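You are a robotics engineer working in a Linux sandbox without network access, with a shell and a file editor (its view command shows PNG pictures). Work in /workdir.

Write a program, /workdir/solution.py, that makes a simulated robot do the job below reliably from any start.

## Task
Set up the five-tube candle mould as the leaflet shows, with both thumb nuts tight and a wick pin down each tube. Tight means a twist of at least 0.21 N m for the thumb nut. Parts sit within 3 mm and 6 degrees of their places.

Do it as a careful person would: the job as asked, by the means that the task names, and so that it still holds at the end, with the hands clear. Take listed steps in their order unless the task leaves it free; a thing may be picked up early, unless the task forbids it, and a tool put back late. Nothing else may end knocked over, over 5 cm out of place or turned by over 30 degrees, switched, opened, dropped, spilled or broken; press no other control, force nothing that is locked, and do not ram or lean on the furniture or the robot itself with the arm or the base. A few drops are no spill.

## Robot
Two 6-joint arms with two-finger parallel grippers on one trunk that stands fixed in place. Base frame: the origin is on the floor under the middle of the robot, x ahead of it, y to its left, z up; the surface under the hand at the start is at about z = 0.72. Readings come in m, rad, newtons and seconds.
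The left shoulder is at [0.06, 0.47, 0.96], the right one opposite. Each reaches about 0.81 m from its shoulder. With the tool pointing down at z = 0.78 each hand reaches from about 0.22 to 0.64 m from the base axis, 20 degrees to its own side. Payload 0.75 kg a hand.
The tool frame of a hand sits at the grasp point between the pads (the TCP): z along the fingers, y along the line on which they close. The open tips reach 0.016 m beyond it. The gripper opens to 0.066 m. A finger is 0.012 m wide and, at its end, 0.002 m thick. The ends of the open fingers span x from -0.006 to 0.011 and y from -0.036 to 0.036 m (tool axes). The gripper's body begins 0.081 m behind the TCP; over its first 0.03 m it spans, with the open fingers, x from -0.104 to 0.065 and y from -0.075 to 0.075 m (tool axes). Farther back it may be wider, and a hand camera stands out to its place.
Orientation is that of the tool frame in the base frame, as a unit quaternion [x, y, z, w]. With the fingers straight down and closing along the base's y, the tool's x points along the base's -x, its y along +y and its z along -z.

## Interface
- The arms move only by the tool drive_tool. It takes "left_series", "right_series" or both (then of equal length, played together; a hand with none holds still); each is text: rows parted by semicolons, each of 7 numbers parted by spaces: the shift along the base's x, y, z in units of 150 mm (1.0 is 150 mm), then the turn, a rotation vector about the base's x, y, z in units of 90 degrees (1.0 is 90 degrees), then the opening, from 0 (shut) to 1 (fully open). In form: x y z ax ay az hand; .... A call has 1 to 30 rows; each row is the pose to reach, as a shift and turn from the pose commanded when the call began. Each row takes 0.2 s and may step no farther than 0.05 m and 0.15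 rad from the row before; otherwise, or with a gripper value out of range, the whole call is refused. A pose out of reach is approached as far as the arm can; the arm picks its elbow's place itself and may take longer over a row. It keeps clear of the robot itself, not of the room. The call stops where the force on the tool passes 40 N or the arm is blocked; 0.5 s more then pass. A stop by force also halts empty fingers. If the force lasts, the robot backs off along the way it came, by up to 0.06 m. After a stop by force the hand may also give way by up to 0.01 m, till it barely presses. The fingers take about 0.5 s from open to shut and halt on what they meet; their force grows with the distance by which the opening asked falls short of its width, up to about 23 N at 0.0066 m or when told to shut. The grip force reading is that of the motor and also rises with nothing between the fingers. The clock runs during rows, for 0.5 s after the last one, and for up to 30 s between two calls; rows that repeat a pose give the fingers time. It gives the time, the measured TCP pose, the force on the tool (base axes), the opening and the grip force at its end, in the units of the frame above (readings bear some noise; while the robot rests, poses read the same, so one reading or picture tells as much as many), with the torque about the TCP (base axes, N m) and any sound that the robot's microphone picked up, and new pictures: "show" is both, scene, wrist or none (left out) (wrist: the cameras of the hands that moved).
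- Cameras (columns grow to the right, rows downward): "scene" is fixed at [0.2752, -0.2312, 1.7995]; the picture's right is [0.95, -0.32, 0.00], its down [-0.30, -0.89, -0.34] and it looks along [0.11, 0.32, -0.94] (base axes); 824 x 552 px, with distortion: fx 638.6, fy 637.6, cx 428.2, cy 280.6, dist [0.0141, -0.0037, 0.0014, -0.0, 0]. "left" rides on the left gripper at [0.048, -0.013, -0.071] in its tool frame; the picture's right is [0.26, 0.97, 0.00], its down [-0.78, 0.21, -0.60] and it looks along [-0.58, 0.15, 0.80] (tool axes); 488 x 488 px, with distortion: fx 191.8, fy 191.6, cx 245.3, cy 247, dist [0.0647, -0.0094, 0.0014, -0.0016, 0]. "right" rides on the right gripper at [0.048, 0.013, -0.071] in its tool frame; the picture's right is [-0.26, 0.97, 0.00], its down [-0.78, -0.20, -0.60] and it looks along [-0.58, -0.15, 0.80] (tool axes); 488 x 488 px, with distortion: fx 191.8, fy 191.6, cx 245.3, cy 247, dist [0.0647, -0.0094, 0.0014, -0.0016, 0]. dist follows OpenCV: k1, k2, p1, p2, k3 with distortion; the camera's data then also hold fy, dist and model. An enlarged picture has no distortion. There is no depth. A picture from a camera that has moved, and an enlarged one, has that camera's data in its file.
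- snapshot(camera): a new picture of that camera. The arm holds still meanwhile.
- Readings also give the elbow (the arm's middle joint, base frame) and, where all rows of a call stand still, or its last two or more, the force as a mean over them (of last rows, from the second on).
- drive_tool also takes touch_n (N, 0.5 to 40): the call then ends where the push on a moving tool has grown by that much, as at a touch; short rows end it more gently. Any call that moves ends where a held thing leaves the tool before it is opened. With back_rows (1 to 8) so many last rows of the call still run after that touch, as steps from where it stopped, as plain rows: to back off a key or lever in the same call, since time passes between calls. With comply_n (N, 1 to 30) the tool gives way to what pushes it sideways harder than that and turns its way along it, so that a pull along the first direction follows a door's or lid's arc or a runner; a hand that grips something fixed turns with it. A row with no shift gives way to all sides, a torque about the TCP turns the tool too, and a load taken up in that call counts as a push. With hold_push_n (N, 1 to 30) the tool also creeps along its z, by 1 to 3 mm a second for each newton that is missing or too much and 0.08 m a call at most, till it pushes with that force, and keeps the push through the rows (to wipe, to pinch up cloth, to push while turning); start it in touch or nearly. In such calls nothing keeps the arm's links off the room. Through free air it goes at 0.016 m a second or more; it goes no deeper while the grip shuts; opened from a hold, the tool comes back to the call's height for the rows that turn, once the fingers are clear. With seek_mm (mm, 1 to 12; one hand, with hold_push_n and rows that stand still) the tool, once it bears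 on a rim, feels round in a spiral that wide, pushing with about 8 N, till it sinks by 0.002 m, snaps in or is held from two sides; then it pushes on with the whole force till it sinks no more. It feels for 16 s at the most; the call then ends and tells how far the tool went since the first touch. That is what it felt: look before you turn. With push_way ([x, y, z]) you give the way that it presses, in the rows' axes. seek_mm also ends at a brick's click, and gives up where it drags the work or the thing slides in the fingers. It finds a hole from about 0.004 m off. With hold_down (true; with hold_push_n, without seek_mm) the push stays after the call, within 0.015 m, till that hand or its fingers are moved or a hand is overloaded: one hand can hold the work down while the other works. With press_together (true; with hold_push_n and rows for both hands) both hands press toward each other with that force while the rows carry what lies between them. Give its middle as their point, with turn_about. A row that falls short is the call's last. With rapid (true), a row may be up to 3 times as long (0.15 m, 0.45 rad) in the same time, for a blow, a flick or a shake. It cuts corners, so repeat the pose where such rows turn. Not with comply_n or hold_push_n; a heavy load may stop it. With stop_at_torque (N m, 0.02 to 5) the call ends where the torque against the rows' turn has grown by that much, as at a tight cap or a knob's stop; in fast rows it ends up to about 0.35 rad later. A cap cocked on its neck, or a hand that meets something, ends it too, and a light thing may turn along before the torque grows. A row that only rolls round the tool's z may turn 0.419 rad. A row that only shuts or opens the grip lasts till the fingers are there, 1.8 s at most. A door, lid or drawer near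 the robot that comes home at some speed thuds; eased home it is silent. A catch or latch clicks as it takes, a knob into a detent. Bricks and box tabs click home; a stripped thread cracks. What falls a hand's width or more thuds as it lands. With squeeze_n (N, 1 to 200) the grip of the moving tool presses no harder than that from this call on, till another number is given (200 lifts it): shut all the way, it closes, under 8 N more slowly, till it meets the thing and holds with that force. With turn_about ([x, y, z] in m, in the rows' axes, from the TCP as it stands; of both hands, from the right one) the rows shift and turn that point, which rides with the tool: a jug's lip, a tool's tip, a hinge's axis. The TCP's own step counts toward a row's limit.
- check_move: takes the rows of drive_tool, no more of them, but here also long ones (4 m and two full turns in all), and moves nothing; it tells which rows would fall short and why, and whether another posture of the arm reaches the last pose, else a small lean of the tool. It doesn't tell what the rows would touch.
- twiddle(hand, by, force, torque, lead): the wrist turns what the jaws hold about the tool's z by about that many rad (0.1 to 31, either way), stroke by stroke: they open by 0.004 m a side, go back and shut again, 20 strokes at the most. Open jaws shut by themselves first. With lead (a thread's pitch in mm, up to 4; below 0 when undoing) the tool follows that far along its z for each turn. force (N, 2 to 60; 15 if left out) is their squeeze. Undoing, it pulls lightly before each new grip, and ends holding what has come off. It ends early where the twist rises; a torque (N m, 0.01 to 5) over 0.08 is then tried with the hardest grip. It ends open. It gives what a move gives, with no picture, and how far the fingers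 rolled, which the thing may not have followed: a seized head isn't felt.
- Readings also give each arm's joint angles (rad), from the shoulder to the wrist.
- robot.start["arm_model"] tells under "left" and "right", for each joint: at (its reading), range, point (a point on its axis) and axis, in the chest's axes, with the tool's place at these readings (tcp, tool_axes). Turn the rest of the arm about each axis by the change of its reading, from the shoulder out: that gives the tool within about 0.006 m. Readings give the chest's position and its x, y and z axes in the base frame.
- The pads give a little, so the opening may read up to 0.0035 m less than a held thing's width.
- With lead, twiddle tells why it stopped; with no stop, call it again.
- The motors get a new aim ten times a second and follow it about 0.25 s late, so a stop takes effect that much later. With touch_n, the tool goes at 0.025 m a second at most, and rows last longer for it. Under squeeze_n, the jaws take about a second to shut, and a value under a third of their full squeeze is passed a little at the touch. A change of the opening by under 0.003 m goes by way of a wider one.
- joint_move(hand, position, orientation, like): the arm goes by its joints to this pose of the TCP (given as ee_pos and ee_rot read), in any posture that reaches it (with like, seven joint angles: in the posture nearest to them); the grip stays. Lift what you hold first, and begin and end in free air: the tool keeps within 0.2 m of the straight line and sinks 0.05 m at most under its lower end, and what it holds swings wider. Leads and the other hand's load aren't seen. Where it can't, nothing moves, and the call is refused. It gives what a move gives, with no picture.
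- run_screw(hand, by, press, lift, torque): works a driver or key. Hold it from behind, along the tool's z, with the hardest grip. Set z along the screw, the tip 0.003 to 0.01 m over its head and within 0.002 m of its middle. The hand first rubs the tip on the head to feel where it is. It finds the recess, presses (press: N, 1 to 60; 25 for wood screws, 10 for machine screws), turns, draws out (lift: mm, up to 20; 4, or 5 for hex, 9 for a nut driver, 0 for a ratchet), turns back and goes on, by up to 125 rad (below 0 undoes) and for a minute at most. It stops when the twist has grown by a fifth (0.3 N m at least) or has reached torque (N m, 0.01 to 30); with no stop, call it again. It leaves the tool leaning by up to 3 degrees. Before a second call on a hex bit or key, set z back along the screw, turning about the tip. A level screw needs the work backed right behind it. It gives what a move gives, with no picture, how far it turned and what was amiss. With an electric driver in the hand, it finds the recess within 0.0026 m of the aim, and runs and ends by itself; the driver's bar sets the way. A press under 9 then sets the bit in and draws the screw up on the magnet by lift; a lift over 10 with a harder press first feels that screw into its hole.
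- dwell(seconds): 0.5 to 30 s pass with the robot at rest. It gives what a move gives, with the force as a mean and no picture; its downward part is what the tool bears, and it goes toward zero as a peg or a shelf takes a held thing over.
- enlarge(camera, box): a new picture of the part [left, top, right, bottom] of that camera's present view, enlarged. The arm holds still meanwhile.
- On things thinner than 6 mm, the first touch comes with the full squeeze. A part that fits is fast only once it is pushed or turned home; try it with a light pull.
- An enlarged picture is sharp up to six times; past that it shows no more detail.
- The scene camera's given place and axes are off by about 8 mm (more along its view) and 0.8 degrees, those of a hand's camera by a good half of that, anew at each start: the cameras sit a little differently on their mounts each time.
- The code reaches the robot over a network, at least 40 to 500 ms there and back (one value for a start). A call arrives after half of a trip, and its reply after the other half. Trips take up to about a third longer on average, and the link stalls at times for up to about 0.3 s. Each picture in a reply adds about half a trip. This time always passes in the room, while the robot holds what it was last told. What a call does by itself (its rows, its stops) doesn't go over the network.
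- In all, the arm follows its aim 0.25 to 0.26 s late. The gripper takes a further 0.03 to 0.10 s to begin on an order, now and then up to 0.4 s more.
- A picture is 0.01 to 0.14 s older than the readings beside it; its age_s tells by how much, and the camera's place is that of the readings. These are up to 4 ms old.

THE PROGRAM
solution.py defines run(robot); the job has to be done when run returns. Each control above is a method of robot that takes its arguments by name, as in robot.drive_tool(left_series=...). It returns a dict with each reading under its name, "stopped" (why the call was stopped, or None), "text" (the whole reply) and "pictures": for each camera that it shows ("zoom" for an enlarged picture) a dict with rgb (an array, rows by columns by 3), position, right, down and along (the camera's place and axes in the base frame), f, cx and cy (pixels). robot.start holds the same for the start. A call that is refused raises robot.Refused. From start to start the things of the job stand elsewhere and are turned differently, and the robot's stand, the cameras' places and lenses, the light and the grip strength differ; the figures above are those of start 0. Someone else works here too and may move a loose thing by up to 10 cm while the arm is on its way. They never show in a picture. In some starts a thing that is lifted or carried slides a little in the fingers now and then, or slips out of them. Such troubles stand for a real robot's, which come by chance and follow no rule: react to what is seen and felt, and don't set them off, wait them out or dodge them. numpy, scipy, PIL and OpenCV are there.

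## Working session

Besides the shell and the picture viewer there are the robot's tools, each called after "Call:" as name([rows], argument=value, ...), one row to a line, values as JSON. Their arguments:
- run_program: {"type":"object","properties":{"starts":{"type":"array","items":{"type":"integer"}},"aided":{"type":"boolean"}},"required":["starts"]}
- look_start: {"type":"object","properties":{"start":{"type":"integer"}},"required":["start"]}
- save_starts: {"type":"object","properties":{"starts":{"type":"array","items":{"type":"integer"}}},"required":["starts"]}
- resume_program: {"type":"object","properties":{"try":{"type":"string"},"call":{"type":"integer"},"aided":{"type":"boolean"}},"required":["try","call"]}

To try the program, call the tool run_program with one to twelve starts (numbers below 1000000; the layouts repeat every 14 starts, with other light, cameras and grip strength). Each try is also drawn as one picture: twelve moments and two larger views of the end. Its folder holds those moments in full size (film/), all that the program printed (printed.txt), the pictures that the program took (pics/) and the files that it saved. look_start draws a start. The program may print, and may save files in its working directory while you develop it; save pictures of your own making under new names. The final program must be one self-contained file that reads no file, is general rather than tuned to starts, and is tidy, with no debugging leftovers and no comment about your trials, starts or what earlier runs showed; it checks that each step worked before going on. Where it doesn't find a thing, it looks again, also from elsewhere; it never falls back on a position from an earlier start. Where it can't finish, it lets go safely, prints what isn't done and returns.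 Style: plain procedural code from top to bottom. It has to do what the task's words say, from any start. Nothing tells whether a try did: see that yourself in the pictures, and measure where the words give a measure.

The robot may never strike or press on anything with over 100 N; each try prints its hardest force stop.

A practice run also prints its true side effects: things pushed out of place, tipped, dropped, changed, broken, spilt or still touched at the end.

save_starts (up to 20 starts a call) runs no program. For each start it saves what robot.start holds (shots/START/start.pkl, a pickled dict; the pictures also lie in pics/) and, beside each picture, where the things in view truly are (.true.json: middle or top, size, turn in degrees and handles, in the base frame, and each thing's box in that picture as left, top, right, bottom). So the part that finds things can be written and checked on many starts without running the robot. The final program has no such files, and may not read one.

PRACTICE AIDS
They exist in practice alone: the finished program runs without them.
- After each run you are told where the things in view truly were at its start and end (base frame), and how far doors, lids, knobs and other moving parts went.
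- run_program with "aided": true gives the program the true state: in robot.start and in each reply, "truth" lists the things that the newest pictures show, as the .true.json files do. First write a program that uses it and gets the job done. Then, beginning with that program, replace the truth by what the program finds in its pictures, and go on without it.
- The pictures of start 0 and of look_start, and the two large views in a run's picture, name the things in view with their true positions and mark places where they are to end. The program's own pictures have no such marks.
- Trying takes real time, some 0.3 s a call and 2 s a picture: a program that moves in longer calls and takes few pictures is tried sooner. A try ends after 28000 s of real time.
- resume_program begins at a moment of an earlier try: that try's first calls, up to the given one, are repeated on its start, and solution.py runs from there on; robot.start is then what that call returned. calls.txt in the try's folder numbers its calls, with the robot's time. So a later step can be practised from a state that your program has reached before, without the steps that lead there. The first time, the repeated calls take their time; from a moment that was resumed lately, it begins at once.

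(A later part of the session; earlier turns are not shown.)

View /workdir/v/a.jpg

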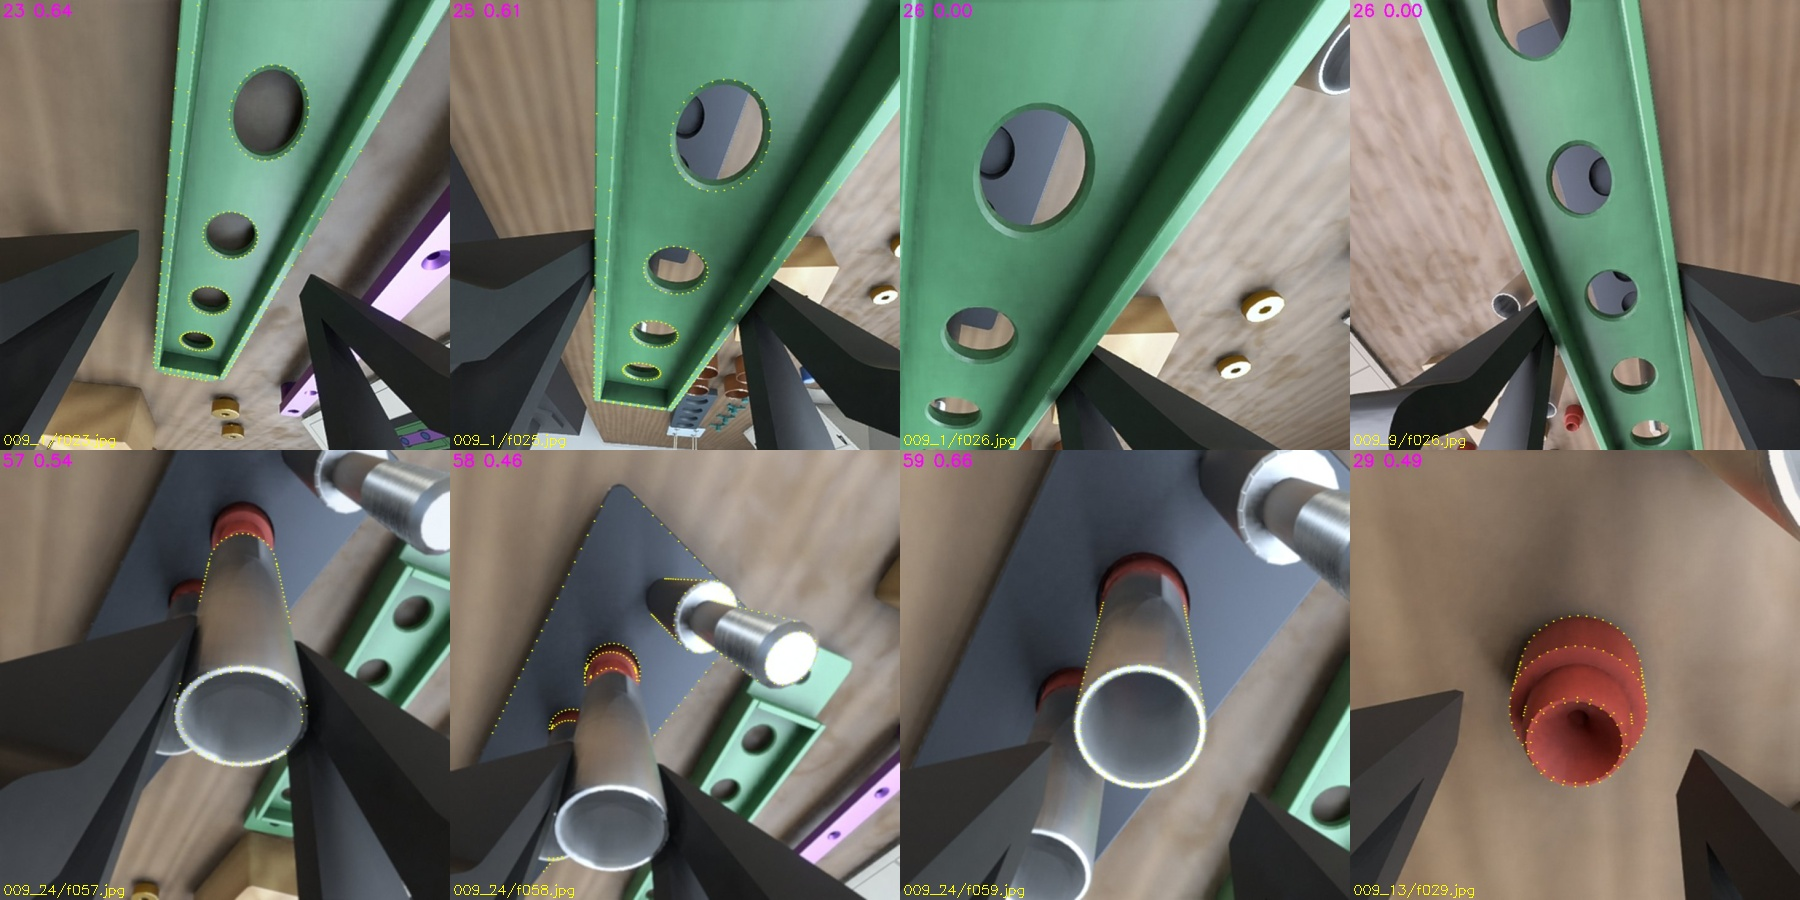

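```bash
cd /workdir && ls && ls src tools runs && wc -l src/*.py && cat build.sh
```

```text
__pycache__
build.sh
exp
pics
runs
shots
solution.py
src
start0
tools
v
runs:
002_start0
003_start0
004_start3
004_start6
004_start9
005_start14
005_start15
005_start16
005_start18
005_start19
005_start21
005_start22
005_start24
005_start25
005_start26
005_start27
006_start1
006_start2
006_start24
006_start9
007_start2
007_start24
008_start24
009_start1
009_start13
009_start24
009_start9

src:
10_core.py
20_shapes.py
30_fit.py
40_robot.py
45_move.py
50_find.py
60_calibrate.py
70_plan.py
80_handle.py
90_run.py

tools:
dev.py
g1.py
g2.py
g3.py
g4.py
g5.py
hand0.py
lag.py
lag2.py
mk_mos.py
mont.py
off.py
rect.py
t_cal.py
t_plan.py
  136 src/10_core.py
  138 src/20_shapes.py
  155 src/30_fit.py
  147 src/40_robot.py
  162 src/45_move.py
  150 src/50_find.py
   93 src/60_calibrate.py
  137 src/70_plan.py
  140 src/80_handle.py
   66 src/90_run.py
 1324 total
#!/bin/bash
cd /workdir
if [ "$1" = dev ]; then shift; cat src/*.py tools/dev.py "$@" > solution.py; else cat src/*.py > solution.py; fi
python3 -m py_compile solution.py && wc -l solution.py
```

```bash
cd /workdir && cat src/10_core.py src/20_shapes.py src/30_fit.py
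```

```text
"""Set up the five-tube candle mould: seals, tubes, trough, wick bar, thumb nuts, wick pins.

The program calibrates both arms and all cameras on the mould base, finds each part by fitting
its edges to the pictures, and sets it in under the eye of the hand's camera.
Lengths are in mm, angles in rad, and poses are 4 x 4 matrices in the robot's base frame.
"""
import cv2
import numpy as np
from numpy.linalg import inv, norm
from scipy.ndimage import maximum_filter
from scipy.optimize import least_squares
from scipy.spatial import ConvexHull
from scipy.spatial.transform import Rotation

DEG = np.pi / 180
HANDS = ("left", "right")
SIDE = {"left": -1, "right": 1}
FULL_GAP = 66.0
CLEAR_HEIGHT = 175.0

WORLD = {}   # the robot, its last readings, the table height, the scene camera's correction
ARM = {}     # for each hand: link lengths, calibration, what it was last told, what it holds
THINGS = []  # what is on the table: dicts with kind, pose and, once set in, slot


class Trouble(Exception):
    """A step did not work."""


# ---------------------------------------------------------------- poses

def shift(x=0.0, y=0.0, z=0.0):
    p = np.stack(np.broadcast_arrays(x, y, z), -1)
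    T = np.tile(np.eye(4), p.shape[:-1] + (1, 1))
    T[..., :3, 3] = p
    return T


def turn(axis, angle):
    i, j = {"x": (1, 2), "y": (2, 0), "z": (0, 1)}[axis]
    T = np.tile(np.eye(4), np.shape(angle) + (1, 1))
    T[..., i, i] = T[..., j, j] = np.cos(angle)
    T[..., j, i] = np.sin(angle)
    T[..., i, j] = -np.sin(angle)
    return T


def to_pose(x):
    """Pose from a shift and a rotation vector."""
    T = shift(*x[:3])
    T[:3, :3] = Rotation.from_rotvec(x[3:6]).as_matrix()
    return T


def to_vector(T):
    return np.r_[T[:3, 3], Rotation.from_matrix(T[:3, :3]).as_rotvec()]


def apply(T, points):
    return np.asarray(points, float) @ T[:3, :3].T + T[:3, 3]


def adjoint(T):
    A = np.zeros((6, 6))
    A[:3, :3] = A[3:, 3:] = T[:3, :3]
    A[:3, 3:] = np.cross(T[:3, 3], T[:3, :3].T).T
    return A


def spread(x, y, z, about_x, about_y, about_z, frame=np.eye(4)):
    """Covariance of a pose from deviations in mm and degrees, taken in a frame given in the part's own."""
    A = adjoint(frame) * [x, y, z, about_x * DEG, about_y * DEG, about_z * DEG]
    return A @ A.T


def yaw_of(T):
    return np.arctan2(T[1, 0], T[0, 0])


def lean_of(T):
    return np.arccos(np.clip(T[2, 2], -1, 1))


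def upright(T):
    return shift(*T[:3, 3]) @ turn("z", yaw_of(T))


# ---------------------------------------------------------------- kinematics

DOWN = turn("y", np.pi)
LINK_TO_TOOL = turn("y", np.pi / 2)
JOINT_LOW = np.array([-0.9, -0.9, 0.42, -1.6, 0.22, -2.95])
JOINT_HIGH = np.array([1.8, 1.16, 2.6, 1.6, 2.1, 2.95])


def links(hand, q):
    """Poses of the elbow, the wrist and the tool for joint angles q[..., 6]."""
    arm, s = ARM[hand], SIDE[hand]
    q = np.moveaxis(np.asarray(q, float), -1, 0)
    elbow = shift(*arm["shoulder"]) @ turn("z", s * q[0]) @ turn("y", q[1] + arm["crook"]) @ shift(z=arm["upper"])
    wrist = elbow @ turn("y", q[2] - arm["crook"] - np.pi / 2) @ shift(x=arm["fore"])
    tool = wrist @ turn("x", s * q[3]) @ turn("y", q[4]) @ turn("x", s * q[5]) @ shift(x=arm["hand"]) @ LINK_TO_TOOL
    return elbow, wrist, tool


def forward(hand, q):
    return links(hand, q)[2]


def inverse(hand, T):
    """Joint angles, elbow up, for tool poses T[..., 4, 4]."""
    arm, s = ARM[hand], SIDE[hand]
    a, b = arm["upper"], arm["fore"]
    w = T[..., :3, 3] - T[..., :3, 2] * arm["hand"] - arm["shoulder"]
    d = np.clip(norm(w, axis=-1), 50, a + b - 1e-6)
    azimuth = np.arctan2(w[..., 1], w[..., 0])
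    rise = np.arctan2(w[..., 2], norm(w[..., :2], axis=-1))
    q1 = np.pi / 2 - rise - np.arccos((a * a + d * d - b * b) / (2 * a * d)) - arm["crook"]
    q2 = np.pi - np.arccos((a * a + b * b - d * d) / (2 * a * b)) + arm["crook"]
    M = turn("y", np.pi / 2 - q1 - q2) @ turn("z", -azimuth) @ T @ LINK_TO_TOOL.T
    return np.stack([s * azimuth, q1, q2, s * np.arctan2(M[..., 1, 0], -M[..., 2, 0]),
                     np.arccos(np.clip(M[..., 0, 0], -1, 1)), s * np.arctan2(M[..., 0, 1], M[..., 0, 2])], -1)


def joint_room(hand, q):
    """How far true joint angles stay inside their range; negative where they leave it."""
    read = q - ARM[hand]["offset"]
    return np.minimum(read - JOINT_LOW, JOINT_HIGH - read).min(-1)


def jacobian(hand, q):
    """Motion of the tool, in its own axes, for a turn of each joint."""
    D = inv(forward(hand, q)) @ forward(hand, q + 1e-5 * np.eye(6))
    return np.array([D[:, 0, 3], D[:, 1, 3], D[:, 2, 3], D[:, 2, 1], D[:, 0, 2], D[:, 1, 0]]) / 1e-5


# ---------------------------------------------------------------- shapes of the parts
# A shape has edges (rows of point and direction), round walls, whose outline depends on the
# viewpoint, and convex solids that hide what lies behind them. Its origin is under its middle.

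SOCKETS = (-80, -40, 0, 40, 80)
POSTS = (-120, 120)


def ring(x, z, r, n, y=0.0):
    a = (np.arange(n) + 0.5) * 2 * np.pi / n
    return np.c_[x + r * np.cos(a), y + r * np.sin(a), np.full(n, z), -np.sin(a), np.cos(a), np.zeros(n)]


def segment(a, b, n):
    a, d = np.array(a, float), np.subtract(b, a)
    return np.c_[a + np.outer((np.arange(n) + 0.5) / n, d), np.tile(d / norm(d), (n, 1))]


def rectangle(x, y, z, corner, n_long, n_short):
    return np.vstack([segment((corner - x, s * y, z), (x - corner, s * y, z), n_long) for s in (1, -1)]
                     + [segment((s * x, corner - y, z), (s * x, y - corner, z), n_short) for s in (1, -1)])


def dodecagon(z, r):
    corners = [(r * np.cos(a), r * np.sin(a), z) for a in (np.arange(13) + 0.5) * np.pi / 6]
    return np.vstack([segment(a, b, 4) for a, b in zip(corners, corners[1:])])


def hull(points):
    return np.unique(ConvexHull(points).equations.round(5), axis=0)


def slab(x0, x1, y0, y1, z0, z1, corner=0.0):
    return hull([(x + sx * a, y + sy * b, z) for x, sx in ((x0, 1), (x1, -1)) for y, sy in ((y0, 1), (y1, -1))
                 for z in (z0, z1) for a, b in ((corner, 0), (0, corner))])


def cone(x, z0, z1, r0, r1):
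    return hull([(x + r * np.cos(a), r * np.sin(a), z) for z, r in ((z0, r0), (z1, r1))
                 for a in np.arange(16) * np.pi / 8])


def shape(edges, walls, solids):
    return {"edges": np.vstack(edges), "walls": [(x, 0, *rest) for x, *rest in walls], "solids": solids}


def merged(parts):
    """One shape from pairs of an upright part's kind and pose."""
    form = {"edges": np.zeros((0, 6)), "walls": [], "solids": []}
    for kind, T in parts:
        edges, (dx, dy, dz) = SHAPES[kind]["edges"], T[:3, 3]
        form["edges"] = np.vstack([form["edges"], np.c_[apply(T, edges[:, :3]), edges[:, 3:] @ T[:3, :3].T]])
        form["walls"] += [(x + dx, y + dy, z0 + dz, z1 + dz, r, n) for x, y, z0, z1, r, n in SHAPES[kind]["walls"]]
        form["solids"] += [planes @ inv(T) for planes in SHAPES[kind]["solids"]]
    return form


SHAPES = {
    "base": shape(
        [ring(x, 16, 14.45, 40) for x in SOCKETS] + [ring(x, 102, 7.35, 20) for x in POSTS]
        + [ring(x, 148, 3.0, 16) for x in POSTS]
        + [rectangle(139.55, 39.55, 16, 7, 50, 14), rectangle(140, 40, 0.4, 7, 24, 8)],
        [(x, 18, 100, 7.4, 14) for x in POSTS] + [(x, 104, 146, 3.8, 14) for x in POSTS],
        [slab(-139.5, 139.5, -39.5, 39.5, 0, 16, 4)] + [cone(x, 5, 102, 7.3, 7.3) for x in POSTS]
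        + [cone(x, 50, 147, 3.75, 3.75) for x in POSTS]),
    "seal": shape(
        [ring(0, 30, 7.9, 24), ring(0, 30, 8.7, 24), ring(0, 17.8, 12.95, 48), ring(0, 0.5, 12.95, 48)],
        [(0, 2, 17, 12.95, 8), (0, 20, 25, 9.9, 4)],
        [cone(0, 0, 17.8, 12.95, 12.95), cone(0, 5, 25, 9.9, 9.9), cone(0, 25, 30, 9.9, 8.7)]),
    "tube": shape(
        [ring(0, 80, 10.65, 40), ring(0, 80, 11.7, 40), ring(0, 0.3, 11.95, 40)],
        [(0, 2, 78, 11.95, 24)],
        [cone(0, 0, 79.8, 11.9, 11.9)]),
    "trough": shape(
        [ring(x, 10, 10.75, 32) for x in SOCKETS] + [ring(x, 10, 4.75, 24) for x in POSTS]
        + [rectangle(135, 24, 0.4, 6, 30, 8), rectangle(101.7, 23.65, 22, 4, 30, 8), rectangle(99, 20.8, 22, 1, 30, 8)]
        + [segment((s * 134.6, -18, 10), (s * 134.6, 18, 10), 10) for s in (1, -1)]
        + [segment((s * 106, t * 23.65, 10), (s * 129, t * 23.65, 10), 6) for s in (1, -1) for t in (1, -1)],
        [],
        [slab(-134.6, 134.6, -23.6, 23.6, 0, 10, 3), slab(-101.7, 101.7, 20.8, 23.6, 1, 22),
         slab(-101.7, 101.7, -23.6, -20.8, 1, 22), slab(99, 101.7, -22, 22, 1, 22), slab(-101.7, -99, -22, 22, 1, 22)]),
    "bar": shape(
        [ring(x, 22, 4.42, 24) for x in SOCKETS] + [ring(x, 22, 4.75, 24) for x in POSTS]
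        + [ring(x, 0.3, 8.95, 20) for x in POSTS] + [rectangle(131.75, 8.72, 22, 4, 50, 5), rectangle(132, 9, 14.3, 4, 24, 2)],
        [],
        [slab(-131.7, 131.7, -8.7, 8.7, 14, 22, 2)] + [cone(x, 0, 15, 8.9, 8.9) for x in POSTS]),
    "nut": shape(
        [ring(0, 12, 4.4, 24), dodecagon(12, 13.6), dodecagon(0.6, 14)],
        [(0, 2, 10, 13.8, 4)],
        [cone(0, 0, 12, 13.4, 13.4)]),
    "pin": shape(
        [ring(0, 123, 5.2, 16), ring(0, 121.8, 6.4, 24), ring(0, 105.5, 6.3, 24)],
        [(0, 106, 121, 6.4, 8), (0, 4, 104, 1.45, 30)],
        [cone(0, 105, 121.8, 6.25, 6.25)]),
    "rack": shape(
        [ring(28 * i, 20, 13.4, 32, 28 * (-1) ** (i + 1)) for i in range(-2, 3)]
        + [rectangle(79.7, 54.7, 20, 4, 30, 20), rectangle(80, 55, 0.4, 4, 16, 10)],
        [],
        [slab(-79.7, 79.7, -54.7, 54.7, 0, 20, 2)]),
    "block": shape(
        [ring(25 * i, 46, 2.6, 6, 25 * (-1) ** (i + 1)) for i in range(-2, 3)]
        + [rectangle(70, 45, 46, 4, 30, 20), rectangle(70, 45, 0.4, 4, 16, 10)],
        [],
        [slab(-70, 70, -45, 45, 0, 46, 2)]),
    "cup": shape(
        [ring(0, 35, 27.7, 48), ring(0, 35, 26.2, 48), ring(0, 0.5, 27.7, 48)],
        [(0, 2, 33, 27.7, 12)],
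        [cone(0, 0, 35, 27.7, 27.7)]),
}


def box_corners(x0, x1, y, z0, z1):
    return [(x, s * y, z) for x in (x0, x1) for s in (1, -1) for z in (z0, z1)]


def hand_pieces(gap):
    """Corners of the convex pieces of a hand in its tool frame: four of the fingers, then the body."""
    pieces = []
    for s in (1, -1):
        tip = [(x, s * (gap / 2 + y), 16) for x in (-4, 9) for y in (0, 2.5)]
        waist = [(x, s * (gap / 2 + y), -32) for x in (-22, 20) for y in (2, 25)]
        root = [(x, s * (gap / 2 + y), z) for x in (-28, 28) for y in (3, 27) for z in (-45, -62)]
        pieces += [tip + waist, waist + root]
    return pieces + [box_corners(-23, 23, 75, -100, -70), box_corners(-36, 36, 75, -106, -96),
                     box_corners(44, 66, 26, -112, -70), box_corners(-104, -55, 23, -130, -81),
                     box_corners(-55, 44, 32, -200, -100)]


def fingertips(gap):
    """The outline of the fingertips as their own camera sees it."""
    edges = []
    for s in (1, -1):
        outer, back, corner, heel, inner = ((x, s * (gap / 2 + y), z) for x, y, z in (
            (8.25, 1.75, 16), (13.4, 13.3, -10), (8.25, -0.1, 16), (-1.65, -0.1, 16), (-10.8, 2.45, -10)))
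        edges += [segment(outer, back, 20), segment(corner, heel, 10), segment(heel, inner, 20)]
    return shape(edges, [], [])


# ---------------------------------------------------------------- fitting shapes to pictures
# A picture is a dict with rgb, f, centre, pose (of the camera) and screens (what of the robot is in view).

def project(pic, points):
    Q = apply(inv(pic["pose"]), points)
    return Q[..., :2] / np.maximum(Q[..., 2:], 1.0) * pic["f"] + pic["centre"]


def onto_plane(pic, pixels, z):
    pixels = np.asarray(pixels, float)
    rays = np.concatenate([(pixels - pic["centre"]) / pic["f"], np.ones_like(pixels[..., :1])], -1) @ pic["pose"][:3, :3].T
    eye = pic["pose"][:3, 3]
    return eye + rays * (z - eye[2]) / np.minimum(rays[..., 2:], -1e-3)


def in_frame(pic, pixels, margin=3):
    return ((pixels > margin) & (pixels < np.array(pic["rgb"].shape[1::-1]) - 1 - margin)).all(-1)


def outline(form, eye):
    edges = [form["edges"]]
    for x, y, z0, z1, r, n in form["walls"]:
        d = eye[:2] - [x, y]
        for a in np.arctan2(d[1], d[0]) + np.array([1, -1]) * np.arccos(min(1, r / norm(d))):
            u, v = x + r * np.cos(a), y + r * np.sin(a)
            edges.append(segment((u, v, z0), (u, v, z1), n))
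    return np.vstack(edges)


def hidden(points, eye, solids, margin):
    """Which points have a solid, grown by margin, between them and the eye."""
    out = np.zeros(len(points), bool)
    for planes in solids:
        a = points @ planes[:, :3].T + planes[:, 3] - margin
        b = planes[:, :3] @ eye + planes[:, 3] - margin
        t = a / np.where(a == b, 1e-9, a - b)
        out |= np.where(a > b, t, 0).max(1, initial=0) < np.where(a < b, t, 1).min(1, initial=1)
    return out


def visible_edges(pic, form, T, others=()):
    eye = pic["pose"][:3, 3]
    edges = outline(form, apply(inv(T), eye))
    edges = edges[in_frame(pic, project(pic, apply(T, edges[:, :3])))]
    edges = edges[~hidden(edges[:, :3], apply(inv(T), eye), form["solids"], -0.15)]
    for pose, solids, margin in pic["screens"] + [(t["pose"], SHAPES[t["kind"]]["solids"], 0.6) for t in others]:
        edges = edges[~hidden(apply(inv(pose) @ T, edges[:, :3]), apply(inv(pose), eye), solids, margin)]
    return edges


def edge_pixels(pic, edges, T):
    """Where the edge points fall in the picture, and the edges' normals there."""
    at = project(pic, apply(T, edges[:, :3]))
    along = project(pic, apply(T, edges[:, :3] + 0.01 * edges[:, 3:])) - at
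    along /= norm(along, axis=1, keepdims=True) + 1e-12
    return at, np.c_[along[:, 1], -along[:, 0]]


def edge_jacobian(pic, edges, T, normals):
    """Motion of the edge points along the given picture directions for a change of the pose."""
    M = inv(pic["pose"]) @ T
    Q = apply(M, edges[:, :3])
    normals = np.broadcast_to(normals, (len(Q), 2))
    g = (np.c_[normals, -(normals * Q[:, :2]).sum(1) / Q[:, 2]] * pic["f"] / Q[:, 2:]) @ M[:3, :3]
    return np.c_[g, np.cross(edges[:, :3], g)]


def edge_candidates(pic, at, normals, reach):
    """Offsets and strengths (0 to 1) of the colour steps along each normal."""
    if "smooth" not in pic:
        pic["smooth"] = cv2.GaussianBlur(pic["rgb"].astype("f4"), (0, 0), 0.6)
    s = np.arange(-reach - 1, reach + 1.01, 0.5)
    line = at[:, None] + s[None, :, None] * normals[:, None]
    aside = np.c_[-normals[:, 1], normals[:, 0]][:, None]
    colour = sum(cv2.remap(pic["smooth"], (line + k * aside).astype("f4"), None, cv2.INTER_LINEAR,
                           borderMode=cv2.BORDER_REPLICATE) for k in (-1.5, 0, 1.5)) / 3
    slope = norm(colour[:, 2:] - colour[:, :-2], axis=2)
    before, here, after = slope[:, :-2], slope[:, 1:-1], slope[:, 2:]
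    peak = (here > before) & (here >= after) & (here > 4)
    offset = s[2:-2] + np.where(peak, 0.25 * (before - after) / np.minimum(before - 2 * here + after, -1e-6), 0)
    return offset, np.where(peak, here / (here + 12), 0)


def refine(pics, form, T, prior, cov, others=(), widths=(3, 2, 1.3, 0.9)):
    """Pull a pose onto the nearest edges. Gives the pose, its score (0 to 1) and what the pictures tell of it."""
    seen = [(pic, visible_edges(pic, form, T, others)) for pic in pics]
    seen = [(pic, edges) for pic, edges in seen if len(edges)]
    count = sum(len(edges) for _, edges in seen)
    if count < 12:
        return {"pose": T, "score": 0.0, "count": count, "info": np.zeros((6, 6))}
    stiffness = inv(cov)
    for width in widths:
        rows = []
        for pic, edges in seen:
            at, normals = edge_pixels(pic, edges, T)
            rows.append(edge_candidates(pic, at, normals, np.ceil(2.5 * width)) + (edge_jacobian(pic, edges, T, normals),))
        offset, strength, J = (np.vstack(column) for column in zip(*rows))
        x, away = np.zeros(6), to_vector(inv(prior) @ T)
        for _ in range(5):
            match = strength * np.exp(-0.5 * ((offset - (J @ x)[:, None]) / width) ** 2)
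            best = (np.arange(count), match.argmax(1))
            weighted = J.T * match[best] / (2 * width) ** 2
            x = np.linalg.solve(weighted @ J + stiffness, weighted @ offset[best] - stiffness @ away)
        T = T @ to_pose(x)
    return {"pose": T, "score": match[best].mean(), "count": count, "info": weighted @ J}


def edge_directions(rgb, blur):
    """For each pixel the doubled angle of its edge as a vector, short where the edge is faint."""
    smooth = cv2.GaussianBlur(rgb.astype("f4"), (0, 0), 0.8)
    gx, gy = cv2.Sobel(smooth, -1, 1, 0) / 8, cv2.Sobel(smooth, -1, 0, 1) / 8
    field = np.dstack([(gx * gx - gy * gy).sum(2), 2 * (gx * gy).sum(2)])
    return cv2.GaussianBlur(field / (norm(field, axis=2, keepdims=True) + 50), (0, 0), blur)


def fit(pics, form, prior, cov, others=(), draws=24):
    """Search the poses that cov allows about the prior in the first picture, and refine the best in all."""
    pic = pics[0]
    edges = visible_edges(pic, form, prior, others)
    expected = len(edges)
    if expected < 12:
        return refine(pics, form, prior, prior, cov, others)
    edges = edges[::1 + expected // 200]
    slide = np.array([edge_jacobian(pic, edges, prior, axis).mean(0) for axis in np.eye(2)])
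    slide_cov = slide @ cov @ slide.T
    gain = cov @ slide.T @ inv(slide_cov)
    reach = np.clip(3.5 * np.sqrt(np.diag(slide_cov)) // 3, 1, 30)
    grid = 3 * np.stack(np.meshgrid(*(np.arange(-r, r + 1) for r in reach)), -1).reshape(-1, 2)
    grid = grid[((grid @ inv(slide_cov + np.eye(2))) * grid).sum(1) < 14]
    at = edge_pixels(pic, edges, prior)[0]
    low = np.maximum(at.min(0) - 3 * reach - 30, 0).astype(int)
    high = (at.max(0) + 3 * reach + 30).astype(int)
    field = edge_directions(pic["rgb"][low[1]:high[1], low[0]:high[0]], 1.8)
    random, root, guesses = np.random.default_rng(0), np.linalg.cholesky(cov), []
    for i in range(draws):
        x = root @ random.normal(size=6) * min(i / 6, 1.2)
        T = prior @ to_pose(x - gain @ slide @ x)
        at, n = edge_pixels(pic, edges, T)
        found = cv2.remap(field, (grid[:, None] + at - low).astype("f4"), None, cv2.INTER_NEAREST)
        votes = found[..., 0] @ (n[:, 0] ** 2 - n[:, 1] ** 2) + found[..., 1] @ (2 * n[:, 0] * n[:, 1])
        guesses.append((votes.max(), T, at + grid[votes.argmax()]))
    starts = [prior]
    for _, T, target in sorted(guesses, key=lambda g: -g[0])[:max(2, draws // 4)]:
        for _ in range(3):
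            J = np.vstack([edge_jacobian(pic, edges, T, axis) for axis in np.eye(2)]) / 8
            miss = (target - project(pic, apply(T, edges[:, :3]))).T.ravel() / 8
            T = T @ to_pose(np.linalg.solve(J.T @ J + inv(cov), J.T @ miss - inv(cov) @ to_vector(inv(prior) @ T)))
        starts.append(T)
    results = [refine([pic], form, T, prior, cov, others, (4, 2.5, 1.5, 1.1)) for T in starts]
    for r in results:
        away = to_vector(inv(prior) @ r["pose"])
        r["merit"] = r["score"] * min(1, r["count"] / expected + 0.1) - 0.002 * away @ inv(cov) @ away
    return refine(pics, form, max(results, key=lambda r: r["merit"])["pose"], prior, cov, others)
```

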